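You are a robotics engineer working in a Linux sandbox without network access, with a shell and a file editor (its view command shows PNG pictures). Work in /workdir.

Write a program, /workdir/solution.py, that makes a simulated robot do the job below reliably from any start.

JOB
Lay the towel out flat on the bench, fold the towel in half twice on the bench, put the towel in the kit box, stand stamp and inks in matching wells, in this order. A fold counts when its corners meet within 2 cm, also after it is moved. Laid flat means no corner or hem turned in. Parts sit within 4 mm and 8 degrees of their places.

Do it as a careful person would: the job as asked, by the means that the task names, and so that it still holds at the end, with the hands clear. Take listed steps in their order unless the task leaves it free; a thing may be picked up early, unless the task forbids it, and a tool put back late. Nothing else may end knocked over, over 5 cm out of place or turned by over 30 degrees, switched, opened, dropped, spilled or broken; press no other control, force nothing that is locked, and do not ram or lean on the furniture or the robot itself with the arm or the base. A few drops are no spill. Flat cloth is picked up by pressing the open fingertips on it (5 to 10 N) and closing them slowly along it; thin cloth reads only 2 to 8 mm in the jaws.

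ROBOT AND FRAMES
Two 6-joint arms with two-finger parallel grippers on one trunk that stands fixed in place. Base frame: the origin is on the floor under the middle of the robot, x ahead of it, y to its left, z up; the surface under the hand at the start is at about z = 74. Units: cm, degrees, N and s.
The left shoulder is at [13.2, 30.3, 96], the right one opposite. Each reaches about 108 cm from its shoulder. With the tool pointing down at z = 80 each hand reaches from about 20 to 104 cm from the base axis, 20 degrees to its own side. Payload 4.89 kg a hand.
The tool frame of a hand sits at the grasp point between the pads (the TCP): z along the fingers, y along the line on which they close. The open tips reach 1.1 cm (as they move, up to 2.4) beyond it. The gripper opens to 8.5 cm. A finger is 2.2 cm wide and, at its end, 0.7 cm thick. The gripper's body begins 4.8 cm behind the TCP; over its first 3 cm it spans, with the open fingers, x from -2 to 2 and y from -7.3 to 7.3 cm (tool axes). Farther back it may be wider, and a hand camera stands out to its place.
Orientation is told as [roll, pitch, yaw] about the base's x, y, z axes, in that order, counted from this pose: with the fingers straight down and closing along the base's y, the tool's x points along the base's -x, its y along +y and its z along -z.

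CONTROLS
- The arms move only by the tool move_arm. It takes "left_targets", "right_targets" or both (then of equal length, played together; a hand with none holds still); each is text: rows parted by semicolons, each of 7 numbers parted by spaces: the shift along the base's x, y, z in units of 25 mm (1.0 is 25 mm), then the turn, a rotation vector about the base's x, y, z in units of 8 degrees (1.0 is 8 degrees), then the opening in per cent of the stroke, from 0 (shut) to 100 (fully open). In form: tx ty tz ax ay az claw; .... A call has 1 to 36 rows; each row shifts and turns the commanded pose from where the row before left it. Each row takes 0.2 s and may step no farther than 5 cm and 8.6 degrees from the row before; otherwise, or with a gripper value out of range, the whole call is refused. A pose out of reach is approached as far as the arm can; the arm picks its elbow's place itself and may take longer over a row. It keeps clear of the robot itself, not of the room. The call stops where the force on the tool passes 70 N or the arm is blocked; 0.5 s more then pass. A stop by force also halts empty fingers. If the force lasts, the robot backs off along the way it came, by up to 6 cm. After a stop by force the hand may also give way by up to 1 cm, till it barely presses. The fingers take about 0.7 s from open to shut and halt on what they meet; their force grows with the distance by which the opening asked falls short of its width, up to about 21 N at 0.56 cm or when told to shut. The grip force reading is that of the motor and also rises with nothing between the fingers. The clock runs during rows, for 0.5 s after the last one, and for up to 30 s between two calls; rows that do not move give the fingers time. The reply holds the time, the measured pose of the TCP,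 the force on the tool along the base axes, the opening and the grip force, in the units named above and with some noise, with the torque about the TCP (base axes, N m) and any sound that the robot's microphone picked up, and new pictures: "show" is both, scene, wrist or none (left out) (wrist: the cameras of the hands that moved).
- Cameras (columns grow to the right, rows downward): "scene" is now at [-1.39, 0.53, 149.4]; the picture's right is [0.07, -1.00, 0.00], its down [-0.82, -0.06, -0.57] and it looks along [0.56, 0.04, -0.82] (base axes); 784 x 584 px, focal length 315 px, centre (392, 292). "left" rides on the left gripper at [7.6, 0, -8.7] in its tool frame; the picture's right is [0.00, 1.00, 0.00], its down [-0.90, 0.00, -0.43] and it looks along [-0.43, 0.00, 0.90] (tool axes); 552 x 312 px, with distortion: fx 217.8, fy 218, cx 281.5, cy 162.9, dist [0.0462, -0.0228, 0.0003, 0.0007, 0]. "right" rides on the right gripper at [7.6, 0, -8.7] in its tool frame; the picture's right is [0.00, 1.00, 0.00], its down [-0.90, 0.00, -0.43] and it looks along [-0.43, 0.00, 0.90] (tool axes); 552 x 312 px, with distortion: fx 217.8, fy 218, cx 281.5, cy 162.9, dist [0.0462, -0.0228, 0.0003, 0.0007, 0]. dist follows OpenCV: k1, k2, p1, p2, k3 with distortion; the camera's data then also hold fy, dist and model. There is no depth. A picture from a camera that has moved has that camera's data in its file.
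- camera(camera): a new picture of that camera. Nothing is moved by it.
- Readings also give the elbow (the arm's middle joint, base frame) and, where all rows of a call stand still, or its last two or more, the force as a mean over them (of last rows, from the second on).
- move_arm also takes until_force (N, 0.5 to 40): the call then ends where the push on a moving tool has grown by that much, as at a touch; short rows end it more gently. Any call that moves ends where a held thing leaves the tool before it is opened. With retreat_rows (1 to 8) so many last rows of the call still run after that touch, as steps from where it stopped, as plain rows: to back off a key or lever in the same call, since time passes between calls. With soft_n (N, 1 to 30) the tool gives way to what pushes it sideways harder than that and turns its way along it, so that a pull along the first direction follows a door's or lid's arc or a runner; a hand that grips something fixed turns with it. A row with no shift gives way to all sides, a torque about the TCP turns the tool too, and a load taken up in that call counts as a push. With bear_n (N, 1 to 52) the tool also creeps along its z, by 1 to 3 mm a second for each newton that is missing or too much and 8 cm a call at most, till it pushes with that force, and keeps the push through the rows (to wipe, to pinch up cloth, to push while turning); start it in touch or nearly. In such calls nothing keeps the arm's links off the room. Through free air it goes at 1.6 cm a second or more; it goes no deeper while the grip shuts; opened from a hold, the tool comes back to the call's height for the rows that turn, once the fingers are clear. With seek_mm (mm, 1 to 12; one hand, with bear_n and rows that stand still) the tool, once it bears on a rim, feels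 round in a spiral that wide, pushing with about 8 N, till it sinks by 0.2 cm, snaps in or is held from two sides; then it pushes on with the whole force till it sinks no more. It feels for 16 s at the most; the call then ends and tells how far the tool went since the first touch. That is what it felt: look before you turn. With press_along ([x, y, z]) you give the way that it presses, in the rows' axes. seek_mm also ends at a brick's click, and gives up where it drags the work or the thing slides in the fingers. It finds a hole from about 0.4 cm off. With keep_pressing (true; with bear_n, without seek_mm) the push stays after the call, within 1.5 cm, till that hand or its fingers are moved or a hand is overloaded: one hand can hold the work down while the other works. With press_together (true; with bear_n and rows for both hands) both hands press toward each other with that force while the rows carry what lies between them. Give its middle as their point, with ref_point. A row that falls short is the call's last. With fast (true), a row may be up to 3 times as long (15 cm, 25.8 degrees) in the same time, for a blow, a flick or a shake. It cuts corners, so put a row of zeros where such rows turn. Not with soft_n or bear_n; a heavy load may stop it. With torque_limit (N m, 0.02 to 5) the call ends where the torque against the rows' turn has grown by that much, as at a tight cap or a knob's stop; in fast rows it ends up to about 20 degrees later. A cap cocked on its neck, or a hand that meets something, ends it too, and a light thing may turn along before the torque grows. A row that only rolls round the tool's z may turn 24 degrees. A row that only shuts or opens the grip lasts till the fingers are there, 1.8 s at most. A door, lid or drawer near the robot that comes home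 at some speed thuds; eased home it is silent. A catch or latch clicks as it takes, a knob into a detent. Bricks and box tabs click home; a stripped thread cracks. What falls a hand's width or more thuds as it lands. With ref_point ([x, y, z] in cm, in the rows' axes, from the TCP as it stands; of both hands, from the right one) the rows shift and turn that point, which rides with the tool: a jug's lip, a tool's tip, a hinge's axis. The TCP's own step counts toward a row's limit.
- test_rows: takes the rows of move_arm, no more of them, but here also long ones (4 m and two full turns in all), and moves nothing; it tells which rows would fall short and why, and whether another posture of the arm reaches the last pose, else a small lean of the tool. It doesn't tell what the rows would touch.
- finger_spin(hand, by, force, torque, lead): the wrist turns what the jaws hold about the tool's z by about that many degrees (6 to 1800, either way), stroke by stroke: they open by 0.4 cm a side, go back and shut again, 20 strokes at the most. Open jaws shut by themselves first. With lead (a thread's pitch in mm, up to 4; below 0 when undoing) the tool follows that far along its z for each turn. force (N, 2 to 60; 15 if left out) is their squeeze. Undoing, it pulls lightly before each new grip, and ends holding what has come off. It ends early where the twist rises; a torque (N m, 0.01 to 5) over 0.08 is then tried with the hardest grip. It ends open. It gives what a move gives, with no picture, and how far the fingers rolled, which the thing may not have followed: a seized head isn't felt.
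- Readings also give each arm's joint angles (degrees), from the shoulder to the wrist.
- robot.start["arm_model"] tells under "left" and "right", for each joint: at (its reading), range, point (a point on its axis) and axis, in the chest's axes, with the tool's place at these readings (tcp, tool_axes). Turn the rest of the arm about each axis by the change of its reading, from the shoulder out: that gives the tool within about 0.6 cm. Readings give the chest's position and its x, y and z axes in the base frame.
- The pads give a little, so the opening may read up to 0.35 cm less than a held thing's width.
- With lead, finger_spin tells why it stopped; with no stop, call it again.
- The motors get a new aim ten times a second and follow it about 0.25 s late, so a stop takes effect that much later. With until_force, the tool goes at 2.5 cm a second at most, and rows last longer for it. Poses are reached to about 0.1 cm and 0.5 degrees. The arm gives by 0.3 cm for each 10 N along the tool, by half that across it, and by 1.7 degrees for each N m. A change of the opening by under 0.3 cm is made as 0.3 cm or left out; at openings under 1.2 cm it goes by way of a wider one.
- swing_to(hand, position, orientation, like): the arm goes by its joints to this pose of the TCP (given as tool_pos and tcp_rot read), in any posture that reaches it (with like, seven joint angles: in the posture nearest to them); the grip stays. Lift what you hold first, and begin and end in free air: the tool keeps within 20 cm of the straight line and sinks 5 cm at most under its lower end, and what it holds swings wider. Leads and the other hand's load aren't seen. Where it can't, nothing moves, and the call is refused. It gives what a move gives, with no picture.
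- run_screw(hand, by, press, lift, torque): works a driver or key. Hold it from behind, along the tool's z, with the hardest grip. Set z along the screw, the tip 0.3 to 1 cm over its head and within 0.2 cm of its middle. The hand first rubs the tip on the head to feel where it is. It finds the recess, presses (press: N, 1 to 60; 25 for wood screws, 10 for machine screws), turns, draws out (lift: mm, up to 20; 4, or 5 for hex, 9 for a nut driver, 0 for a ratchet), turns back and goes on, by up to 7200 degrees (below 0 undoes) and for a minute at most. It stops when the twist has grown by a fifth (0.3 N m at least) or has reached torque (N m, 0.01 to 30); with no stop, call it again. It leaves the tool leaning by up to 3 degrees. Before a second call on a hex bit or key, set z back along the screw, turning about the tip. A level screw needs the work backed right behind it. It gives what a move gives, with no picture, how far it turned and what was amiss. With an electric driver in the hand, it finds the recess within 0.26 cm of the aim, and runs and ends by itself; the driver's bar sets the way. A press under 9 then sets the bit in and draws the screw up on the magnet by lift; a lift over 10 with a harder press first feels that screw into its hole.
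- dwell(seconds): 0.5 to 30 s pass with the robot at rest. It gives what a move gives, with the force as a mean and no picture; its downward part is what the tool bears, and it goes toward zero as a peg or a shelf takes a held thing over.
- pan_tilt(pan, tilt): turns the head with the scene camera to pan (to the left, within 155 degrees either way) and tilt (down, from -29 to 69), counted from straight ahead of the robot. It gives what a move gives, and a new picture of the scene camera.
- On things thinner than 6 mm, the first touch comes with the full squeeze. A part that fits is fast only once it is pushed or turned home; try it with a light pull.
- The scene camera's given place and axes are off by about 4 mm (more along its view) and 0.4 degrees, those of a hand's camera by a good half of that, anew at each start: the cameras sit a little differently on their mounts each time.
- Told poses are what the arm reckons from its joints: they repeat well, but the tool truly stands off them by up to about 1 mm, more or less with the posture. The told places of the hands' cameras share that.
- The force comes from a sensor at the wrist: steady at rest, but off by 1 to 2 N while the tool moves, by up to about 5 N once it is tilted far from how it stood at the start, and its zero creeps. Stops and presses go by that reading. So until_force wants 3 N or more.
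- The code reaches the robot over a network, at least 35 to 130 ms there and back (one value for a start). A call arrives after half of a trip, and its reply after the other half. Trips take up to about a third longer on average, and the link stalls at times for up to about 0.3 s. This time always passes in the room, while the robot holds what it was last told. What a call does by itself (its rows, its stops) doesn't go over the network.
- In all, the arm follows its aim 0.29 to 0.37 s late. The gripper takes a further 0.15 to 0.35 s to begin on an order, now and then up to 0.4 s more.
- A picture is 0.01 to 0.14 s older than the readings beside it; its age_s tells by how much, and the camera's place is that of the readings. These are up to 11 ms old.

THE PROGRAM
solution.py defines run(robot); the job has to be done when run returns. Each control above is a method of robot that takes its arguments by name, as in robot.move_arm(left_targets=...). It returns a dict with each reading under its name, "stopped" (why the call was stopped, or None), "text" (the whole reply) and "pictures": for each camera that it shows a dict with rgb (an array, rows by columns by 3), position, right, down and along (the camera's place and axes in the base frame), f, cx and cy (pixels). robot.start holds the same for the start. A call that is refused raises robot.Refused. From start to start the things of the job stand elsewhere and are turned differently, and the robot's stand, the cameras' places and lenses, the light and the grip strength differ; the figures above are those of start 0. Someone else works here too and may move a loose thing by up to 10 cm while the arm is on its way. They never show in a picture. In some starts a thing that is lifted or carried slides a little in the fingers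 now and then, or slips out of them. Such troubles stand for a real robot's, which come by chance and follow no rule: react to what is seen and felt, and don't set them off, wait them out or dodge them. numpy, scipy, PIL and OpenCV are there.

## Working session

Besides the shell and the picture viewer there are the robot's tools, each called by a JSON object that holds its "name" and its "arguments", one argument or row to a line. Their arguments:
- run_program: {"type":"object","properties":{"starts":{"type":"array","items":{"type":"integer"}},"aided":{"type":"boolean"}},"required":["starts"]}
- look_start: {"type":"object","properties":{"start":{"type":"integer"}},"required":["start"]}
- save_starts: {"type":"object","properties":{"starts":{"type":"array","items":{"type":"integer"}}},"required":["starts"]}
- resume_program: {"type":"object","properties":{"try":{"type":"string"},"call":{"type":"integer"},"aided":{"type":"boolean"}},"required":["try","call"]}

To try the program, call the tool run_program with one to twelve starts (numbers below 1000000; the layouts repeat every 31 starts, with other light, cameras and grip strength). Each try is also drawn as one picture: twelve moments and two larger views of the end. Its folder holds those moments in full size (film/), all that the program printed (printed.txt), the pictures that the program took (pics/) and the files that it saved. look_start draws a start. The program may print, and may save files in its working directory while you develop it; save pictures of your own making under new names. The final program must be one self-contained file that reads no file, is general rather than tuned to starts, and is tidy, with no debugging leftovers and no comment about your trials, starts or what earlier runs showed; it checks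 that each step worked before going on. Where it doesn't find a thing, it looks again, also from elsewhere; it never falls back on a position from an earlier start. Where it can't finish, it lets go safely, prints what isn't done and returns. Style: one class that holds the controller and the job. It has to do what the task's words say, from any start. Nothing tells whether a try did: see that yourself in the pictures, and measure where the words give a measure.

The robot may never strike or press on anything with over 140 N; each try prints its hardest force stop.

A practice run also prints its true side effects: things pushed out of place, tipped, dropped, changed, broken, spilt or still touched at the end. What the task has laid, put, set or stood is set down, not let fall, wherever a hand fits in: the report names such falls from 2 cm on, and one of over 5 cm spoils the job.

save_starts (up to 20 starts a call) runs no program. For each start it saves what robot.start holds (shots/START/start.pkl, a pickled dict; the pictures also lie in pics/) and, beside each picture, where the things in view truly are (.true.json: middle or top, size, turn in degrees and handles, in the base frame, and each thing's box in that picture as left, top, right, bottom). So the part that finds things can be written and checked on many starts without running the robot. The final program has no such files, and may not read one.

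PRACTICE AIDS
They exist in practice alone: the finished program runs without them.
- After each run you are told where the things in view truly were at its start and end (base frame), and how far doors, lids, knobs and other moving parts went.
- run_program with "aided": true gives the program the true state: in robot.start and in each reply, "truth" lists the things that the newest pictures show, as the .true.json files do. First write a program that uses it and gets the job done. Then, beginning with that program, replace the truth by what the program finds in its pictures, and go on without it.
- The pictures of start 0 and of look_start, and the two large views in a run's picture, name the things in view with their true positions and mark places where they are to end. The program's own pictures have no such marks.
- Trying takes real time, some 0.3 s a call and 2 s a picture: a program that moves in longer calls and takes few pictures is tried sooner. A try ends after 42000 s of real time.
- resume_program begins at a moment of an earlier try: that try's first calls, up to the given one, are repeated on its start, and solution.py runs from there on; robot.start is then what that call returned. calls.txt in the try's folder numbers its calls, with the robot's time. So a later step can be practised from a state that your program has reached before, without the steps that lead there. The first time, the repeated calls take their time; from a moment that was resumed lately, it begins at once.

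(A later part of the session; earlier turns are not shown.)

```bash
cd /workdir && ls && cat dev/x.py && ls runs | tail -15 && wc -l src/*.py solution.py
```

```text
__pycache__
dev
pics
runs
shots
solution.py
src
start0
tmp

@guarded
def run(j):
    j.survey(); log('>> @site',j.site.centre,j.site.angle); k0=int(j.box.centre[0]/5+j.box.centre[1]/5)
    for k in range(5):
        j.phase=''; shape=j.lay_flat(); j.wing=(6.5,4.5)[(k+k0)%2]; log('>> FLAT',j.n,round(j.state['time']),'side',j.held_side(shape),'wing',j.wing)
        try:
            j.phase='f1'; hems=j.fold_lengthwise(shape); j.scan(j.find_towel())
            j.phase='f2'; h=j.fold_crosswise(hems,3)
            j.phase='bx'; j.box_towel(h,4); log('>> BOXED',j.n,round(j.state['time']))
        except RuntimeError as e:
            log('>> ERR',j.n,str(e)[:100]); j.phase=''; j.put_down()
        j.laid=[]; j.phase=''
        try:
            shape=j.find_towel()
            if shape.area<.6*TOWEL_AREA: j.fetch(shape)
        except RuntimeError: j.put_down()
class Late(Exception): pass
_ft=Dev.find_towel
def _limited(self,*a):
    if self.state['time']>(1050 if self.phase else 800): raise Late()
    return _ft(self,*a)
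Dev.find_towel=_limited
Dev.limit=1100
def _carry(j,paths,**k):
    KitJob.carry(j,paths,**k)
    if j.phase=='bx': j.picture('scene'); gaps(j,'bx.mv')
Dev.carry=_carry
042_start4
042_start7
042_start9
043_start0
043_start1
043_start12
043_start16
043_start17
043_start22
043_start26
043_start29
043_start3
043_start4
043_start7
043_start9
   141 src/00_head.py
   284 src/10_arm.py
   165 src/20_see.py
   204 src/30_survey.py
   193 src/40_towel_see.py
   389 src/50_towel_hold.py
   133 src/55_smooth.py
   169 src/60_fold.py
   190 src/70_parts.py
  2016 solution.py
  3884 total
```

```bash
cd /workdir && dev/build.sh dev/harness.py dev/gaps.py dev/x.py && cat src/00_head.py src/10_arm.py
```

```text
"""Lay a towel flat, fold it twice, put it in the kit box, then seat the stamp and the inks.

Units are cm, degrees and N, in the base frame.  A hand's pose is six numbers: the point where
its shut fingertips meet, its yaw, and its lean (a level vector toward which the fingers point,
as long as the angle by which they leave the vertical).
"""
from itertools import combinations, permutations, product
from types import SimpleNamespace

import cv2
import numpy as np
from scipy import ndimage
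from scipy.spatial.transform import Rotation

HANDS = ("left", "right")
SIDE = {"left": 1.0, "right": -1.0}
OTHER = {"left": "right", "right": "left"}
NEAR, FAR = -1, 1               # the towel's two long sides, and the ways toward them

BENCH_Z = 74.0
STROKE = 8.5                    # widest opening of the jaws
TIP = 2.4                       # from the TCP to the shut fingertips
CAMERA_MOUNT = (-7.6, 0.0, 8.7 + TIP)   # a hand's camera, from its fingertips
FINGERTIP_HALVES = (0.9, 0.5)   # of the end face of the shut fingers
WRIST_RANGE = 168.0
MAX_LEAN = 42.0                 # at the bench; with more, the forearm comes down on things
ARM_GAP = 3.5                   # least room between the two arms
ROOM = (15.0, 135.0, -105.0, 115.0)     # x and y bounds of the bench map
WOOD = np.array([1.17, 1.0, 0.815])     # the bench's colour in a balanced picture
WOOD_WARMTH = 0.35

TOWEL_LONG, TOWEL_SHORT = 47.3, 34.4
TOWEL_AREA = TOWEL_LONG * TOWEL_SHORT
TOWEL_DIAGONAL = float(np.hypot(TOWEL_LONG, TOWEL_SHORT))
PAD_LONG, PAD_SHORT = TOWEL_LONG / 2, TOWEL_SHORT / 2      # the towel, folded twice
LAYER = 0.1                     # thickness of the cloth under a fingertip
FIRM = 0.135                    # jaws narrower than this hold cloth by its very edge
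DOUBLED = 0.225                 # jaws wider than this hold more than one layer
OUTLINE_STEP = 0.2
RIM = np.array([(a, b) for a in np.linspace(-0.5, 0.5, 11) for b in np.linspace(-0.5, 0.5, 9)
                if 0.5 in (abs(a), abs(b))])        # points round a unit square
BITES = (2.6, 3.0, 3.8, 4.8)    # how much of a corner a pinch takes in, try after try
TRAIL_WIDTHS = (7, 10, 13, 14, 14, 12, 10, 8, 6)    # room beside a trailed towel, tail to head
SWEEP = ((-2.5, -0.7), (-8.5, -8.7), (-11.5, -12.7))    # quickly, so that a free hem lands trailing
KINK = 1.5                      # length of the tip that a pinch may fold over
SCOOP_ROWS = (3, 2, 1, 2, 2, 3, 2, 1, 2)
FOLD_DRAG = {FAR: 0.0, NEAR: 15.0}      # how far the towel is drawn nearer as this side is lifted
FOLD_RISE = {FAR: ((0.14, 7.5), (0.33, 13.0), (0.45, 13.8)),    # share of the way, and height
             NEAR: ((0.38, 9.0), (0.26, 15.5), (0.40, 14.5))}
FOLD_TOP = ((0.56, 12.5),)
FOLD_FALL = ((0.68, 11.0), (0.78, 9.3), (0.93, 4.8), (0.98, 1.8), (1.0, 1.2))
FOLD_SLANT = 52.0               # between a laid corner and the way of the fold
INSET = 2.15                    # of a pinch from both edges at a corner
CREASE_BITES = (4.5, 5.2, 5.8)

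WELL_PITCH, STAMP_PITCH = 5.4, 5.8
WELL_Z = BENCH_Z + 2.3          # top of the insert that holds the wells
RING_RADIUS = 2.47
CAP_RADIUS = 1.8
POT_HEIGHT = 4.9
STAMP_SIDE, BLOCK_HEIGHT, STAMP_HEIGHT = 3.8, 2.7, 6.3
KNOB_RADIUS = 1.28
TRAY_Z = BENCH_Z + 0.5          # floor of the tray, and of the box
BOX_HALF, BOX_DEPTH = 14.5, 3.1
BAY_HALVES = np.array([13.8, 10.5])     # of the box's compartment for the towel
INKS = ("red", "yellow", "green", "blue")
PART_HEIGHT = {"stamp": STAMP_HEIGHT, **dict.fromkeys(INKS, POT_HEIGHT)}
GRIP_HEIGHT = {"stamp": BLOCK_HEIGHT, **dict.fromkeys(INKS, 2.4)}    # fingertips above a part's foot


class KitJob:
    """Controls the two arms and carries out the job."""

    def __init__(self, robot):
        self.robot = robot
        self.state = dict(robot.start)
        self.opening = {hand: self.state[hand + "_grip_width"] for hand in HANDS}
        self.arms = {hand: self.measure_arm(robot.start["arm_model"][hand]) for hand in HANDS}
        self.mount_error = {"left": np.zeros(3), "right": np.zeros(3), "scene": np.zeros(3)}
        self.wood_seen = {camera: [] for camera in self.mount_error}
        self.bench = None
        self.box = None
        self.parts = {}
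        self.done = []
        self.site = None
        self.towel_near = None
        self.misses = []
        self.laid = []

    # ------------------------------------------------------------------ small geometry

    @staticmethod
    def changed(record, **fields):
        return SimpleNamespace(**{**vars(record), **fields})

    @staticmethod
    def unit(vector):
        vector = np.asarray(vector, float)
        return vector / np.maximum(np.linalg.norm(vector, axis=-1, keepdims=True), 1e-9)

    @staticmethod
    def heading(vector):
        return float(np.degrees(np.arctan2(vector[1], vector[0])))

    @staticmethod
    def toward(degrees):
        return np.array([np.cos(np.radians(degrees)), np.sin(np.radians(degrees))])

    @staticmethod
    def leftward(vector):
        return np.array([-vector[1], vector[0]])

    @staticmethod
    def wrap(degrees, period=360.0):
        return (degrees + period / 2) % period - period / 2

    @staticmethod
    def gap(a, b):
        return float(np.linalg.norm(np.asarray(a)[:2] - np.asarray(b)[:2]))

    @staticmethod
    def at(point, z, yaw, lean=(0.0, 0.0)):
        return np.array([point[0], point[1], z, yaw, lean[0], lean[1]], float)

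    @staticmethod
    def shifted(pose, by=(0.0, 0.0), z=None):
        pose = np.array(pose, float)
        pose[:2] += by
        if z is not None:
            pose[2] = z
        return pose

    @staticmethod
    def raised(pose, by):
        return pose + [0, 0, by, 0, 0, 0]

    def arc(self, first, last, profile):
        """Poses between two others, each given by its share of the way and its height."""
        return [self.shifted(first + share * (last - first), z=BENCH_Z + height)
                for share, height in profile]

    # ------------------------------------------------------------------ arm model

    def measure_arm(self, model):
        """Link lengths and offsets of one arm, from the robot's own description."""
        points = np.array(model["point"]) + self.state["chest position"]
        normal = np.array(model["axis"][1])
        base, shoulder, _, elbow, wrist, _, flange = points

        def in_plane(vector):
            return np.linalg.norm(vector - normal * (vector @ normal))

        tcp = np.array(model["tcp"]) + self.state["chest position"]
        knuckle = (flange - wrist) @ model["axis"][5]
        return SimpleNamespace(
            base=base, upper=in_plane(elbow - shoulder), fore=in_plane(wrist - elbow),
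            offset=(points[5] - base) @ normal, knuckle=abs(knuckle),
            hand=abs((tcp - wrist) @ model["axis"][6]) + TIP)

    @staticmethod
    def turn_of(pose):
        lean = Rotation.from_rotvec([pose[5], -pose[4], 0.0], degrees=True)
        return lean * Rotation.from_euler("z", pose[3], degrees=True)

    def fingers_of(self, pose):
        angle = np.radians(np.hypot(pose[4], pose[5]))
        return np.append(np.sin(angle) * self.unit(pose[4:6]), -np.cos(angle))

    def pose(self, hand):
        """The hand's present pose, with its yaw counted the way that the wrist can turn."""
        turn = Rotation.from_euler("xyz", self.state[hand + "_tcp_rot"], degrees=True)
        fingers = turn.apply([0.0, 0.0, -1.0])
        lean = np.degrees(np.arccos(np.clip(-fingers[2], -1, 1))) * self.unit(fingers[:2])
        tip = np.array(self.state[hand + "_tool_pos"]) + TIP * fingers
        pose = self.at(tip, tip[2], 0.0, lean)
        pose[3] = (self.turn_of(pose).inv() * turn).as_rotvec(degrees=True)[2]
        return self.unwound(hand, pose)

    def unwound(self, hand, pose):
        joints = self.posture(hand, pose)
        about = joints.bearing + joints.twist
        return self.at(pose, pose[2], about + self.wrap(pose[3] - about), pose[4:6])

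    def posture(self, hand, pose):
        """Where the arm's joints are for a pose, and how much reach it has to spare."""
        arm = self.arms[hand]
        fingers = self.fingers_of(pose)
        knuckle = pose[:3] - arm.hand * fingers
        out = (knuckle - arm.base)[:2]
        skew = np.arcsin(np.clip(arm.offset / np.linalg.norm(out), -1, 1))
        bearing = self.heading(out) - np.degrees(skew)
        ahead = np.append(self.toward(bearing), 0.0)
        normal = np.append(self.toward(bearing + 90), 0.0)
        forward = self.unit(np.cross(fingers, normal))
        corner = knuckle - arm.knuckle * forward
        wrist = corner - arm.offset * normal
        span = np.linalg.norm(wrist - arm.base)
        cosine = (arm.upper ** 2 + span ** 2 - arm.fore ** 2) / (2 * arm.upper * span)
        rise = np.arctan2(wrist[2] - arm.base[2], (wrist - arm.base) @ ahead)
        rise += np.arccos(np.clip(cosine, -1, 1))
        elbow = arm.base + arm.upper * (np.cos(rise) * ahead + [0.0, 0.0, np.sin(rise)])
        return SimpleNamespace(bearing=bearing, spare=arm.upper + arm.fore - span, elbow=elbow,
                               wrist=wrist, corner=corner, knuckle=knuckle,
                               inboard=arm.offset * normal,
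                               cramped=span < 25 or (wrist - arm.base) @ ahead < 15,
                               twist=-self.heading(self.turn_of(pose).inv().apply(forward)))

    def reachable(self, hand, pose):
        return self.posture(hand, pose).spare >= 0.7

    def comfortable(self, hand, pose, spare=1.2):
        """Whether the arm takes a pose with room to spare, in its joints and from the wall."""
        joints = self.posture(hand, pose)
        return (joints.spare >= spare and abs(joints.twist) < WRIST_RANGE and not joints.cramped
                and not self.overhang(hand, pose))

    def overhang(self, hand, pose):
        """By how much a hand is too near the bench's far edge, where a wall may stand."""
        if self.bench is None or pose[:2] @ self.bench.back < self.bench.depth - 35:
            return 0.0
        joints = self.posture(hand, pose)
        bulges = pose[:3] + self.turn_of(pose).apply([CAMERA_MOUNT, (0, 3, 8), (0, -3, 8)])
        bulges = np.vstack([bulges, joints.knuckle, joints.corner])
        return max((bulges[:, :2] @ self.bench.back).max() + 6.0 - self.bench.depth, 0.0)

    def allowed(self, hand, pose):
        """The nearest pose that is within reach and clear of the wall."""
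        pose = self.leaned(hand, pose)
        excess = self.overhang(hand, pose)
        return self.shifted(pose, -excess * self.bench.back) if excess else pose

    def leaned(self, hand, pose, way=None):
        """The pose, leaning just as far as the arm needs (outward unless told), else drawn in."""
        if self.reachable(hand, pose):
            return pose
        outward = self.unit(pose[:2] - self.arms[hand].base[:2])
        way = outward if way is None else way
        along, most = pose[4:6] @ way, np.clip(MAX_LEAN + pose[2] - BENCH_Z - 2, MAX_LEAN, 76)
        room = max(np.sqrt(max(along ** 2 + most ** 2 - pose[4:6] @ pose[4:6], 0)) - along, 0)

        def eased(amount):
            inward, lean = -max(amount - room, 0) * outward, min(amount, room) * way
            return pose + [*inward, 0, 0, *lean]

        low, high = 0.0, room + 30
        for _ in range(9):
            middle = (low + high) / 2
            low, high = (low, middle) if self.reachable(hand, eased(middle)) else (middle, high)
        return eased(high)

    def body(self, hand, pose, opening):
        """Spheres (x, y, z, radius) that cover the arm and its hand."""
        joints, base = self.posture(hand, pose), self.arms[hand].base
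        turn = self.turn_of(pose)
        camera_side, closing, back = turn.apply([[-1, 0, 0], [0, 1, 0], [0, 0, 1]])
        tip, inboard = pose[:3], joints.inboard
        limbs = [(base + inboard, joints.elbow + inboard, 7.5),
                 (joints.elbow + inboard, joints.elbow, 7.5),
                 (joints.elbow, joints.wrist, 5.0),
                 (joints.wrist - 0.1 * inboard, joints.corner, 5.0),
                 (1.2 * joints.corner - 0.2 * joints.knuckle, joints.knuckle, 4.7),
                 (joints.knuckle + 2 * back, tip + 11 * back, 4.7),
                 (tip + 11.5 * back - 2.5 * camera_side, tip + 12 * back + 8 * camera_side, 3.0)]
        for sign in (-1, 1):
            root = tip + 8 * back + sign * (2.5 + 0.3 * opening) * closing
            limbs.append((tip + back + sign * opening / 2 * closing, root, 2.2))
        spheres = []
        for start, end, radius in limbs:
            count = int(np.linalg.norm(end - start) / (0.6 * radius)) + 2
            spheres += [[*centre, radius] for centre in np.linspace(start, end, count)]
        return np.array(spheres)

    def headroom(self, pose, opening):
        """How far a hand, apart from its fingertips, stays above the bench and what is on it."""
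        half = opening / 2
        outline = [(1.1, half + 1.3, 3.0), (2.0, half + 3.0, 5.0), (2.0, 6.4 + 0.22 * half, 8.5),
                   (4.3, 2.5, 11.0)]
        points = [(a * x, b * y, z) for x, y, z in outline for a in (-1, 1) for b in (-1, 1)]
        points += [(x, y, z) for x, z in ((-5.5, 10.0), (-9.8, 11.0)) for y in (-2.4, 2.4)]
        points = pose[:3] + self.turn_of(pose).apply(points)
        floor = np.select([self.depth_in_bay(points) > 1, self.depth_in_box(points) > -1,
                           self.clearance(points) < 1],
                          [TRAY_Z, TRAY_Z + BOX_DEPTH, TRAY_Z + STAMP_HEIGHT], BENCH_Z)
        return float((points[:, 2] - floor).min())

    def room_between(self, poses, opening=4.0):
        """The clear distance between the two arms at these poses."""
        return self.apart(*(self.body(hand, poses[hand], opening) for hand in HANDS))

    @staticmethod
    def apart(first, second):
        distance = np.linalg.norm(first[:, None, :3] - second[None, :, :3], axis=2)
        return float((distance - first[:, None, 3] - second[None, :, 3]).min())

    def cheapest(self, options, opening):
        """Of each hand's options (a pose and a cost), the best that keep the arms apart, or None."""
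        for choice in sorted(product(*options.values()), key=lambda both: sum(o.cost for o in both)):
            for hand, option in zip(options, choice):
                if not hasattr(option, "body"):
                    option.body = self.body(hand, option.pose, opening)
            if len(choice) == 1 or self.apart(choice[0].body, choice[1].body) > ARM_GAP:
                return dict(zip(options, choice))
        return None

    # ------------------------------------------------------------------ motion

    def call(self, control, **arguments):
        reply = getattr(self.robot, control)(**arguments)
        self.state.update(reply)
        return reply

    def send(self, rows, **options):
        targets = {hand + "_targets": "; ".join(" ".join(f"{value:.4f}" for value in row)
                                                for row in own) for hand, own in rows.items()}
        return self.call("move_arm", **targets, **options)

    def rows_along(self, hand, poses):
        turns = Rotation.concatenate([self.turn_of(pose) for pose in poses])
        tcp = poses[:, :3] - TIP * turns.apply([0.0, 0.0, -1.0])
        steps = (turns[1:] * turns[:-1].inv()).as_rotvec(degrees=True)
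        claw = np.full(len(steps), np.clip(100 * self.opening[hand] / STROKE, 0, 100))
        return np.column_stack([np.diff(tcp, axis=0) / 2.5, steps / 8, claw])

    def timed(self, paths, step, ease):
        """Turn waypoints into one pose a row, in step for both hands and smoothed over `ease`."""
        routes = {}
        for hand, waypoints in paths.items():
            stops = [self.pose(hand)]
            stops += [self.unwound(hand, self.allowed(hand, pose)) for pose in waypoints]
            legs = [np.linspace(a, b, 13)[1:] for a, b in zip(stops, stops[1:])]
            routes[hand] = np.array(stops[:1] + [self.allowed(hand, p) for p in np.vstack(legs)])
        effort = 1e-6
        for hand, route in routes.items():
            rows = self.rows_along(hand, route)
            effort = np.maximum(effort, np.linalg.norm(rows[:, :3], axis=1) * 2.5 / step)
            effort = np.maximum(effort, np.linalg.norm(rows[:, 3:6], axis=1))
        clock = np.concatenate([[0.0], np.cumsum(effort)])
        ticks = np.linspace(0.0, clock[-1], int(np.ceil(clock[-1])) + 1)
        ticks = np.pad(ticks, ease - 1, mode="edge")
        window = np.ones(ease) / ease
        return {hand: np.column_stack([np.convolve(np.interp(ticks, clock, column), window, "valid")
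                                       for column in route.T]) for hand, route in routes.items()}

    def move(self, paths, step=4.5, ease=2, opening=None, **options):
        """Lead each hand through its waypoints.  True if nothing stopped it and it got there."""
        if opening is not None:
            self.opening.update({hand: opening for hand in paths})
        routes = self.timed(paths, step, ease)
        for first in range(0, len(next(iter(routes.values()))) - 1, 35):
            rows = {}
            for hand, route in routes.items():
                part = route[first + 1:first + 36]
                part = part + np.outer(np.linspace(1, 0, len(part) + 1)[1:],
                                       self.pose(hand) - route[first])
                rows[hand] = self.rows_along(hand, np.vstack([self.pose(hand), part, part[-1]]))
            try:
                if self.send(rows, **options)["stopped"]:
                    return False
            except self.robot.Refused:
                return False
        return all(np.linalg.norm(self.pose(hand)[:3] - route[-1, :3]) < 1.5
                   for hand, route in routes.items())

    def play(self, paths, counts, **options):
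        """Lead each hand through its waypoints in one call, with so many rows to each."""
        clock, rows = np.cumsum([0, *counts]), {}
        for hand, path in paths.items():
            columns = [np.interp(range(clock[-1] + 1), clock, column)
                       for column in np.vstack([self.pose(hand), path]).T]
            rows[hand] = self.rows_along(hand, np.column_stack(columns))
        return self.send(rows, **options)

    def go(self, paths, **options):
        """A move that has to arrive."""
        if not self.move(paths, **options):
            raise RuntimeError(self.state["stopped"] or "a hand did not get to its place")

    def set_jaws(self, hands, opening):
        self.opening.update({hand: opening for hand in hands})
        self.send({hand: [[0, 0, 0, 0, 0, 0, 100 * opening / STROKE]] for hand in hands})

    def width(self, hand):
        return self.state[hand + "_grip_width"]

    def risen(self, hand, z):
        """The hand's pose, upright and at least this high."""
        pose = self.pose(hand)
        return self.at(pose, max(pose[2], z), pose[3])

    def travel(self, goals, over=BENCH_Z + 12, **options):
        """Take empty hands to their goals, high enough to pass over all that is on the bench."""
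        def paths():
            return {hand: [self.risen(hand, over), self.shifted(goal, z=max(goal[2], over)), goal]
                    for hand, goal in goals.items()}

        if len(goals) == 1:
            self.make_way(*paths().popitem())
        if not self.move(paths(), **options):
            if self.state["stopped"]:
                raise RuntimeError(self.state["stopped"])
            self.park(*(hand for hand in HANDS if hand not in self.holding()))
            self.go(paths(), **options)

    def make_way(self, hand, waypoints):
        """Park the idle arm if it stands in the way of the working one."""
        idle, stops = OTHER[hand], [self.pose(hand), *waypoints]
        poses = np.vstack([np.linspace(a, b, 5) for a, b in zip(stops, stops[1:])])
        room = min(self.room_between({hand: self.leaned(hand, pose), idle: self.pose(idle)}, STROKE)
                   for pose in poses)
        if room < 6 and idle not in self.holding():
            self.park(idle)

    def parked(self, hand):
        aside = 14.0 if hand == "left" else 4.0
        return self.at(self.arms[hand].base[:2] + [42.0, aside], BENCH_Z + 26, 0.0)

    def park(self, *hands):
        self.go({hand: [self.risen(hand, BENCH_Z + 14), self.parked(hand)] for hand in hands})

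    def workable(self, hand, pose, opening):
        """Whether a hand can take a pose over the bench while the other one is parked."""
        poses = {hand: pose, OTHER[hand]: self.parked(OTHER[hand])}
        return (self.comfortable(hand, pose, 0.7) and self.headroom(pose, opening) > 0.5
                and self.room_between(poses) > ARM_GAP)
```

{"name": "run_program", "arguments": {
  "starts": [0,1,3,4,7,9,12,16,17,22,26,29],
  "aided": true
}}

```text
start 0: the program ran to its end; ended at 831 s after 339 calls; force stops 0; side effects: none; picture: runs/044_start0/film.png
truly, at the start (base frame, cm): towel middle [58.6, 82.1, 76.2], its own corners [[53.9, 94.4, 74.1], [63.9, 83.2, 74.1], [48.6, 74.0, 74.4], [61.6, 92.4, 74.1]], 18% lying open; bench top [67.3, 15.5, 74.0], turned -90.0 degrees; kit box top [43.8, 23.8, 74.5], turned -90.0 degrees; dot stamp middle [47.8, -0.6, 77.6], turned -175.0 degrees; red ink pot middle [54.4, -0.1, 76.9], turned -85.0 degrees; yellow ink pot middle [41.2, -1.1, 76.9], turned -85.0 degrees; green ink pot middle [34.6, -1.6, 76.9], turned -85.0 degrees; blue ink pot middle [60.9, 0.5, 76.9], turned -85.0 degrees; ink tray middle [47.8, -0.6, 74.5], turned -85.0 degrees; kit box middle [43.8, 20.5, 75.8], turned -90.0 degrees
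truly, at the end (base frame, cm): towel middle [82.7, 1.6, 74.2], its own corners [[100.6, 24.9, 74.1], [97.7, -21.0, 75.1], [64.8, -20.9, 75.2], [66.8, 24.0, 74.7]], 98% lying open; bench top [67.3, 15.5, 74.0], turned -90.0 degrees; kit box top [43.8, 23.8, 74.5], turned -90.0 degrees; dot stamp middle [47.8, -0.6, 77.6], turned -175.0 degrees; red ink pot middle [54.4, -0.1, 76.9], turned -85.0 degrees; yellow ink pot middle [41.2, -1.1, 76.9], turned -85.0 degrees; green ink pot middle [34.6, -1.6, 76.9], turned -85.0 degrees; blue ink pot middle [60.9, 0.5, 76.9], turned -85.0 degrees
EXC <run_path>.Late

start 1: the program ran to its end; ended at 878 s after 308 calls; force stops 0; side effects: none; picture: runs/044_start1/film.png
truly, at the start (base frame, cm): towel middle [75.6, 25.4, 76.8], its own corners [[71.7, 38.5, 74.1], [82.8, 27.7, 74.1], [62.9, 14.8, 74.1], [74.1, 34.4, 78.4]], 15% lying open; bench top [82.3, -29.5, 74.0], turned -90.0 degrees; kit box top [58.8, -21.2, 74.5], turned -90.0 degrees; dot stamp middle [59.9, -47.3, 77.6], turned -177.0 degrees; red ink pot middle [66.5, -47.0, 76.9], turned -87.0 degrees; yellow ink pot middle [53.4, -47.7, 76.9], turned -87.0 degrees; green ink pot middle [46.8, -48.0, 76.9], turned -87.0 degrees; blue ink pot middle [73.1, -46.6, 76.9], turned -87.0 degrees; ink tray middle [59.9, -47.3, 74.5], turned -87.0 degrees; kit box middle [58.8, -24.5, 75.8], turned -90.0 degrees
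truly, at the end (base frame, cm): towel middle [68.0, 19.8, 74.1], its own corners [[85.0, 43.9, 74.3], [84.5, -2.7, 74.9], [51.5, -3.5, 75.2], [52.9, 41.1, 75.4]], 96% lying open; kit box top [58.7, -21.4, 74.5], turned -89.0 degrees; dot stamp middle [59.9, -47.3, 77.6], turned -177.0 degrees; red ink pot middle [66.5, -47.0, 76.9], turned -87.0 degrees; yellow ink pot middle [53.4, -47.7, 76.9], turned -87.0 degrees; green ink pot middle [46.8, -48.0, 76.9], turned -87.0 degrees; blue ink pot middle [73.1, -46.6, 76.9], turned -87.0 degrees; kit box middle [58.7, -24.7, 75.8], turned -89.0 degrees
EXC <run_path>.Late

start 3: the program ran to its end; ended at 944 s after 398 calls; force stops 0; side effects: none; picture: runs/044_start3/film.png
truly, at the start (base frame, cm): towel middle [79.0, 38.4, 76.7], its own corners [[74.9, 51.4, 74.1], [85.2, 40.2, 74.1], [67.4, 31.9, 74.1], [78.8, 51.9, 77.3]], 17% lying open; bench top [82.3, -19.5, 74.0], turned -90.0 degrees; kit box top [58.8, -11.2, 74.5], turned -90.0 degrees; dot stamp middle [59.2, -36.7, 77.8], turned 178.0 degrees; red ink pot middle [67.3, -35.8, 76.9], turned -55.0 degrees; yellow ink pot middle [53.2, -38.3, 76.9], turned -82.0 degrees; green ink pot middle [46.7, -39.2, 76.9], turned -82.0 degrees; blue ink pot middle [72.8, -35.6, 76.9], turned -82.0 degrees; ink tray middle [59.8, -37.4, 74.5], turned -82.0 degrees; kit box middle [58.8, -14.5, 75.8], turned -90.0 degrees
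truly, at the end (base frame, cm): towel middle [60.3, -13.4, 74.9], its own corners [[73.3, -7.3, 74.9], [70.6, -5.1, 75.3], [72.3, -6.0, 74.6], [71.7, -5.8, 74.6]], 26% lying open; bench top [82.3, -19.5, 74.0], turned -90.0 degrees; kit box top [59.2, -13.3, 74.5], turned -93.0 degrees; dot stamp middle [59.2, -36.7, 77.8], turned 178.0 degrees; red ink pot middle [67.3, -35.8, 76.9], turned -55.0 degrees; yellow ink pot middle [53.2, -38.3, 76.9], turned -82.0 degrees; green ink pot middle [46.7, -39.2, 76.9], turned -82.0 degrees; blue ink pot middle [72.8, -35.6, 76.9], turned -82.0 degrees; kit box middle [59.0, -16.6, 75.8], turned -93.0 degrees; ink tray middle [59.8, -37.4, 74.5], turned -82.0 degrees
EXC <run_path>.Late

start 4: the program ran to its end; ended at 818 s after 307 calls; force stops 0; side effects: none; picture: runs/044_start4/film.png
truly, at the start (base frame, cm): towel middle [75.1, 41.6, 76.3], its own corners [[68.3, 52.7, 74.1], [80.9, 44.3, 74.1], [68.9, 32.4, 74.1], [69.4, 52.3, 74.3]], 17% lying open; bench top [87.3, -14.5, 74.0], turned -90.0 degrees; kit box top [63.8, -6.2, 74.5], turned -90.0 degrees; dot stamp middle [68.7, -31.5, 77.6], turned -172.0 degrees; red ink pot middle [75.2, -30.6, 76.9], turned -82.0 degrees; yellow ink pot middle [62.2, -32.4, 76.9], turned -82.0 degrees; green ink pot middle [55.6, -33.3, 76.9], turned -82.0 degrees; blue ink pot middle [81.8, -29.7, 76.9], turned -82.0 degrees; ink tray middle [68.7, -31.5, 74.5], turned -82.0 degrees; kit box middle [63.8, -9.5, 75.8], turned -90.0 degrees
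truly, at the end (base frame, cm): towel middle [66.3, 38.2, 74.4], its own corners [[51.1, 15.6, 74.6], [52.3, 55.8, 74.1], [77.8, 63.3, 74.7], [83.3, 18.4, 75.5]], 86% lying open; bench top [87.3, -14.5, 74.0], turned -90.0 degrees; kit box top [63.8, -6.2, 74.5], turned -90.0 degrees; dot stamp middle [68.7, -31.5, 77.6], turned -172.0 degrees; red ink pot middle [75.2, -30.6, 76.9], turned -82.0 degrees; yellow ink pot middle [62.2, -32.4, 76.9], turned -82.0 degrees; green ink pot middle [55.6, -33.3, 76.9], turned -82.0 degrees; blue ink pot middle [81.8, -29.7, 76.9], turned -82.0 degrees; kit box middle [63.8, -9.5, 75.8], turned -90.0 degrees
EXC <run_path>.Late

start 7: the program ran to its end; ended at 850 s after 335 calls; force stops 0; side effects: none; picture: runs/044_start7/film.png
truly, at the start (base frame, cm): towel middle [60.6, 33.3, 76.6], its own corners [[58.7, 46.6, 74.1], [66.7, 32.7, 74.1], [50.8, 26.0, 74.1], [65.0, 42.7, 76.1]], 16% lying open; bench top [77.3, -24.5, 74.0], turned -90.0 degrees; kit box top [53.8, -16.2, 74.5], turned -90.0 degrees; dot stamp middle [56.8, -43.5, 77.6], turned -176.0 degrees; red ink pot middle [63.4, -43.1, 76.9], turned -86.0 degrees; yellow ink pot middle [50.3, -44.0, 76.9], turned -86.0 degrees; green ink pot middle [43.7, -44.4, 76.9], turned -86.0 degrees; blue ink pot middle [70.0, -42.6, 76.9], turned -86.0 degrees; ink tray middle [56.8, -43.5, 74.5], turned -86.0 degrees; kit box middle [53.8, -19.5, 75.8], turned -90.0 degrees; yellow t-shirt middle [72.0, -82.5, 76.2], its own corners (two of the hem, then the upper outer ends) [[67.0, -84.8, 74.3], [72.4, -81.9, 74.2], [75.3, -88.7, 74.1], [67.6, -71.0, 74.1]], the middle of its top edge [76.6, -79.0, 74.2], 22% lying open
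truly, at the end (base frame, cm): towel middle [66.7, 23.8, 74.2], its own corners [[50.5, 47.2, 74.1], [49.0, 2.1, 74.1], [83.0, -0.5, 74.1], [82.7, 46.0, 75.2]], 97% lying open; bench top [77.3, -24.5, 74.0], turned -90.0 degrees; kit box top [53.8, -16.2, 74.5], turned -90.0 degrees; dot stamp middle [56.8, -43.5, 77.6], turned -176.0 degrees; red ink pot middle [63.4, -43.1, 76.9], turned -86.0 degrees; yellow ink pot middle [50.3, -44.0, 76.9], turned -86.0 degrees; green ink pot middle [43.7, -44.4, 76.9], turned -86.0 degrees; blue ink pot middle [70.0, -42.6, 76.9], turned -86.0 degrees; kit box middle [53.8, -19.5, 75.8], turned -90.0 degrees
EXC <run_path>.Late

start 9: the program ran to its end; ended at 966 s after 381 calls; force stops 0; side effects: none; picture: runs/044_start9/film.png
truly, at the start (base frame, cm): towel middle [85.5, 32.2, 76.3], its own corners [[83.5, 45.6, 74.1], [91.1, 31.8, 74.1], [71.7, 26.9, 74.1], [89.0, 45.1, 74.7]], 20% lying open; bench top [92.3, -29.5, 74.0], turned -90.0 degrees; kit box top [68.8, -21.2, 74.5], turned -90.0 degrees; dot stamp middle [72.2, -46.4, 77.6], turned -174.0 degrees; red ink pot middle [78.7, -45.6, 76.9], turned -84.0 degrees; yellow ink pot middle [65.6, -47.1, 76.9], turned -84.0 degrees; green ink pot middle [59.1, -47.8, 76.9], turned -84.0 degrees; blue ink pot middle [85.3, -44.9, 76.9], turned -84.0 degrees; kit box middle [68.8, -24.5, 75.8], turned -90.0 degrees; ink tray middle [72.2, -46.4, 74.5], turned -84.0 degrees
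truly, at the end (base frame, cm): towel middle [74.5, 19.1, 74.2], its own corners [[91.7, 42.9, 74.1], [88.3, -3.0, 74.1], [58.8, -2.1, 76.5], [58.4, 41.0, 75.0]], 94% lying open; kit box top [68.8, -21.2, 74.5], turned -90.0 degrees; dot stamp middle [72.2, -46.4, 77.6], turned -174.0 degrees; red ink pot middle [78.7, -45.6, 76.9], turned -84.0 degrees; yellow ink pot middle [65.6, -47.1, 76.9], turned -84.0 degrees; green ink pot middle [59.1, -47.8, 76.9], turned -84.0 degrees; blue ink pot middle [85.3, -44.9, 76.9], turned -84.0 degrees; kit box middle [68.8, -24.5, 75.8], turned -90.0 degrees
EXC <run_path>.Late

start 12: the program ran to its end; ended at 824 s after 352 calls; force stops 0; side effects: none; picture: runs/044_start12/film.png
truly, at the start (base frame, cm): towel middle [57.1, 67.9, 76.3], its own corners [[51.2, 80.2, 74.1], [62.8, 69.7, 74.1], [49.2, 58.2, 74.5], [58.3, 79.4, 75.4]], 19% lying open; bench top [62.3, 10.5, 74.0], turned -90.0 degrees; kit box top [38.8, 18.8, 74.5], turned -90.0 degrees; dot stamp middle [40.7, -8.0, 77.6], turned -177.0 degrees; red ink pot middle [47.3, -7.6, 76.9], turned -87.0 degrees; yellow ink pot middle [34.1, -8.3, 76.9], turned -87.0 degrees; green ink pot middle [27.5, -8.6, 76.9], turned -87.0 degrees; blue ink pot middle [53.9, -7.3, 76.9], turned -87.0 degrees; kit box middle [38.8, 15.5, 75.8], turned -90.0 degrees; ink tray middle [40.7, -8.0, 74.5], turned -87.0 degrees
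truly, at the end (base frame, cm): towel middle [72.4, 20.2, 75.0], its own corners [[70.4, 37.1, 74.5], [71.7, -2.0, 74.3], [71.2, 21.3, 74.2], [71.7, 43.9, 74.9]], 51% lying open; bench top [62.3, 10.5, 74.0], turned -90.0 degrees; kit box top [38.8, 18.8, 74.5], turned -90.0 degrees; dot stamp middle [40.7, -8.0, 77.6], turned -177.0 degrees; red ink pot middle [47.3, -7.6, 76.9], turned -87.0 degrees; yellow ink pot middle [34.1, -8.3, 76.9], turned -87.0 degrees; green ink pot middle [27.5, -8.6, 76.9], turned -87.0 degrees; blue ink pot middle [53.9, -7.3, 76.9], turned -87.0 degrees; yellow t-shirt middle [57.0, -47.5, 76.2], its own corners (two of the hem, then the upper outer ends) [[51.9, -49.8, 74.3], [57.4, -46.9, 74.2], [60.2, -53.7, 74.1], [52.6, -36.0, 74.1]], the middle of its top edge [61.5, -44.0, 74.2], 22% lying open; ink tray middle [40.7, -8.0, 74.5], turned -87.0 degrees; kit box middle [38.8, 15.5, 75.8], turned -90.0 degrees
EXC <run_path>.Late

start 16: the program ran to its end; ended at 879 s after 363 calls; force stops 0; side effects: none; picture: runs/044_start16/film.png
truly, at the start (base frame, cm): towel middle [68.4, 85.1, 77.0], its own corners [[62.0, 96.3, 74.1], [74.4, 87.3, 74.1], [59.4, 74.8, 74.1], [69.8, 95.5, 79.1]], 14% lying open; bench top [72.3, 20.5, 74.0], turned -90.0 degrees; kit box top [48.8, 28.8, 74.5], turned -90.0 degrees; dot stamp middle [53.6, 0.7, 77.6], turned 176.0 degrees; red ink pot middle [60.2, 0.2, 76.9], turned -94.0 degrees; yellow ink pot middle [47.0, 1.2, 76.9], turned -94.0 degrees; green ink pot middle [40.4, 1.6, 76.9], turned -94.0 degrees; blue ink pot middle [66.8, -0.2, 76.9], turned -94.0 degrees; ink tray middle [53.6, 0.7, 74.5], turned -94.0 degrees; kit box middle [48.8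, 25.5, 75.8], turned -90.0 degrees
truly, at the end (base frame, cm): towel middle [89.9, 2.3, 74.2], its own corners [[106.8, -21.2, 74.2], [105.0, 24.4, 74.1], [72.6, 24.1, 75.5], [74.9, -18.1, 75.9]], 98% lying open; bench top [72.3, 20.5, 74.0], turned -90.0 degrees; kit box top [48.8, 28.8, 74.5], turned -90.0 degrees; dot stamp middle [53.6, 0.7, 77.6], turned 176.0 degrees; red ink pot middle [60.2, 0.2, 76.9], turned -94.0 degrees; yellow ink pot middle [47.0, 1.2, 76.9], turned -94.0 degrees; green ink pot middle [40.4, 1.6, 76.9], turned -94.0 degrees; blue ink pot middle [66.8, -0.2, 76.9], turned -94.0 degrees; yellow t-shirt middle [67.0, -37.5, 76.2], its own corners (two of the hem, then the upper outer ends) [[61.9, -39.8, 74.3], [67.4, -36.9, 74.2], [70.2, -43.7, 74.1], [62.6, -26.0, 74.1]], the middle of its top edge [71.5, -34.0, 74.2], 22% lying open; kit box middle [48.8, 25.5, 75.8], turned -90.0 degrees; ink tray middle [53.6, 0.7, 74.5], turned -94.0 degrees
EXC <run_path>.Late

start 17: the program ran to its end; ended at 802 s after 322 calls; force stops 0; side effects: none; picture: runs/044_start17/film.png
truly, at the start (base frame, cm): towel middle [94.3, 36.6, 76.5], its own corners [[89.0, 48.9, 74.2], [100.1, 38.1, 74.1], [84.3, 32.8, 74.1], [95.1, 47.9, 77.5]], 19% lying open; bench top [102.3, -19.5, 74.0], turned -90.0 degrees; kit box top [78.8, -11.2, 74.5], turned -90.0 degrees; dot stamp middle [82.3, -36.9, 77.6], turned 173.0 degrees; red ink pot middle [88.9, -37.7, 76.9], turned -97.0 degrees; yellow ink pot middle [75.8, -36.0, 76.9], turned -97.0 degrees; green ink pot middle [69.3, -35.2, 76.9], turned -97.0 degrees; blue ink pot middle [95.2, -37.4, 76.9], turned -163.0 degrees; ink tray middle [82.3, -36.9, 74.5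], turned -97.0 degrees; kit box middle [78.8, -14.5, 75.8], turned -90.0 degrees
truly, at the end (base frame, cm): towel middle [82.3, 29.0, 74.5], its own corners [[83.4, 57.2, 76.2], [90.8, 13.7, 75.5], [74.9, 12.5, 75.0], [100.3, 38.7, 74.1]], 52% lying open; bench top [102.3, -19.5, 74.0], turned -90.0 degrees; kit box top [78.8, -11.2, 74.5], turned -90.0 degrees; blue ink pot middle [95.2, -37.4, 76.9], turned -163.0 degrees; kit box middle [78.8, -14.5, 75.8], turned -90.0 degrees
EXC <run_path>.Late

start 22: the program ran to its end; ended at 994 s after 425 calls; force stops 0; side effects: none; picture: runs/044_start22/film.png
truly, at the start (base frame, cm): towel middle [74.1, 66.5, 76.9], its own corners [[65.5, 76.5, 74.1], [79.3, 69.9, 74.2], [66.8, 53.8, 74.1], [70.6, 76.8, 79.0]], 16% lying open; bench top [77.3, 10.5, 74.0], turned -90.0 degrees; kit box top [53.8, 18.8, 74.5], turned -90.0 degrees; dot stamp middle [54.7, -8.7, 77.6], turned 175.0 degrees; red ink pot middle [61.3, -9.2, 76.9], turned -95.0 degrees; yellow ink pot middle [48.2, -8.1, 76.9], turned -95.0 degrees; green ink pot middle [41.6, -7.6, 76.9], turned -95.0 degrees; blue ink pot middle [66.9, -8.7, 76.9], turned -12.0 degrees; ink tray middle [54.7, -8.7, 74.5], turned -95.0 degrees; kit box middle [53.8, 15.5, 75.8], turned -90.0 degrees
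truly, at the end (base frame, cm): towel middle [88.1, 19.4, 75.1], its own corners [[93.3, 29.3, 74.5], [94.2, 28.9, 74.4], [95.1, 26.5, 74.1], [94.2, 29.9, 74.4]], 23% lying open; bench top [77.3, 10.5, 74.0], turned -90.0 degrees; kit box top [53.8, 18.8, 74.5], turned -90.0 degrees; dot stamp middle [54.7, -8.7, 77.6], turned 175.0 degrees; red ink pot middle [61.3, -9.2, 76.9], turned -95.0 degrees; yellow ink pot middle [48.2, -8.1, 76.9], turned -95.0 degrees; green ink pot middle [41.6, -7.6, 76.9], turned -95.0 degrees; blue ink pot middle [66.9, -8.7, 76.9], turned -12.0 degrees; kit box middle [53.8, 15.5, 75.8], turned -90.0 degrees; ink tray middle [54.7, -8.7, 74.5], turned -95.0 degrees
EXC <run_path>.Late

start 26: the program ran to its end; ended at 816 s after 328 calls; force stops 0; side effects: none; picture: runs/044_start26/film.png
truly, at the start (base frame, cm): towel middle [58.1, 37.4, 76.6], its own corners [[52.1, 49.3, 74.1], [64.3, 38.7, 74.1], [48.5, 27.5, 74.1], [56.6, 47.9, 75.9]], 17% lying open; bench top [72.3, -19.5, 74.0], turned -90.0 degrees; kit box top [48.8, -11.2, 74.5], turned -90.0 degrees; dot stamp middle [50.6, -39.1, 77.6], turned 180.0 degrees; red ink pot middle [57.2, -39.1, 76.9], turned -90.0 degrees; yellow ink pot middle [43.7, -40.0, 76.9], turned 153.0 degrees; green ink pot middle [37.4, -39.0, 76.9], turned -90.0 degrees; blue ink pot middle [63.8, -39.1, 76.9], turned -90.0 degrees; ink tray middle [50.6, -39.1, 74.5], turned -90.0 degrees; kit box middle [48.8, -14.5, 75.8], turned -90.0 degrees; yellow t-shirt middle [67.0, -77.5, 76.2], its own corners (two of the hem, then the upper outer ends) [[61.9, -79.8, 74.3], [67.4, -76.9, 74.2], [70.2, -83.7, 74.1], [62.6, -66.0, 74.1]], the middle of its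 top edge [71.5, -74.0, 74.2], 22% lying open
truly, at the end (base frame, cm): towel middle [76.0, 24.8, 74.3], its own corners [[88.1, -1.6, 74.5], [94.5, 44.1, 75.0], [64.5, 50.1, 75.6], [57.2, 8.2, 75.7]], 91% lying open; bench top [72.3, -19.5, 74.0], turned -90.0 degrees; kit box top [48.8, -11.2, 74.5], turned -90.0 degrees; dot stamp middle [50.6, -39.1, 77.6], turned 180.0 degrees; red ink pot middle [57.2, -39.1, 76.9], turned -90.0 degrees; yellow ink pot middle [43.7, -40.0, 76.9], turned 153.0 degrees; green ink pot middle [37.4, -39.0, 76.9], turned -90.0 degrees; blue ink pot middle [63.8, -39.1, 76.9], turned -90.0 degrees; kit box middle [48.8, -14.5, 75.8], turned -90.0 degrees
EXC <run_path>.Late

start 29: the program ran to its end; ended at 826 s after 311 calls; force stops 0; side effects: none; picture: runs/044_start29/film.png
truly, at the start (base frame, cm): towel middle [75.5, 8.5, 76.5], its own corners [[66.1, 18.9, 74.1], [80.6, 13.0, 74.1], [66.6, -3.4, 74.1], [73.0, 19.3, 76.6]], 18% lying open; bench top [87.3, -54.5, 74.0], turned -90.0 degrees; kit box top [63.8, -46.2, 74.5], turned -90.0 degrees; dot stamp middle [68.6, -71.1, 77.6], turned -175.0 degrees; red ink pot middle [76.4, -71.1, 76.9], turned -84.0 degrees; yellow ink pot middle [62.0, -71.6, 76.9], turned -85.0 degrees; green ink pot middle [55.4, -72.2, 76.9], turned -85.0 degrees; blue ink pot middle [81.7, -70.1, 76.9], turned -85.0 degrees; kit box middle [63.8, -49.5, 75.8], turned -90.0 degrees; ink tray middle [68.6, -71.1, 74.5], turned -85.0 degrees
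truly, at the end (base frame, cm): towel middle [71.0, -5.5, 74.1], its own corners [[54.9, -29.5, 74.7], [53.8, 15.4, 75.4], [86.5, 19.2, 74.1], [86.0, -24.9, 76.3]], 98% lying open; kit box top [63.8, -46.2, 74.5], turned -90.0 degrees; kit box middle [63.8, -49.5, 75.8], turned -90.0 degrees
EXC <run_path>.Late
```

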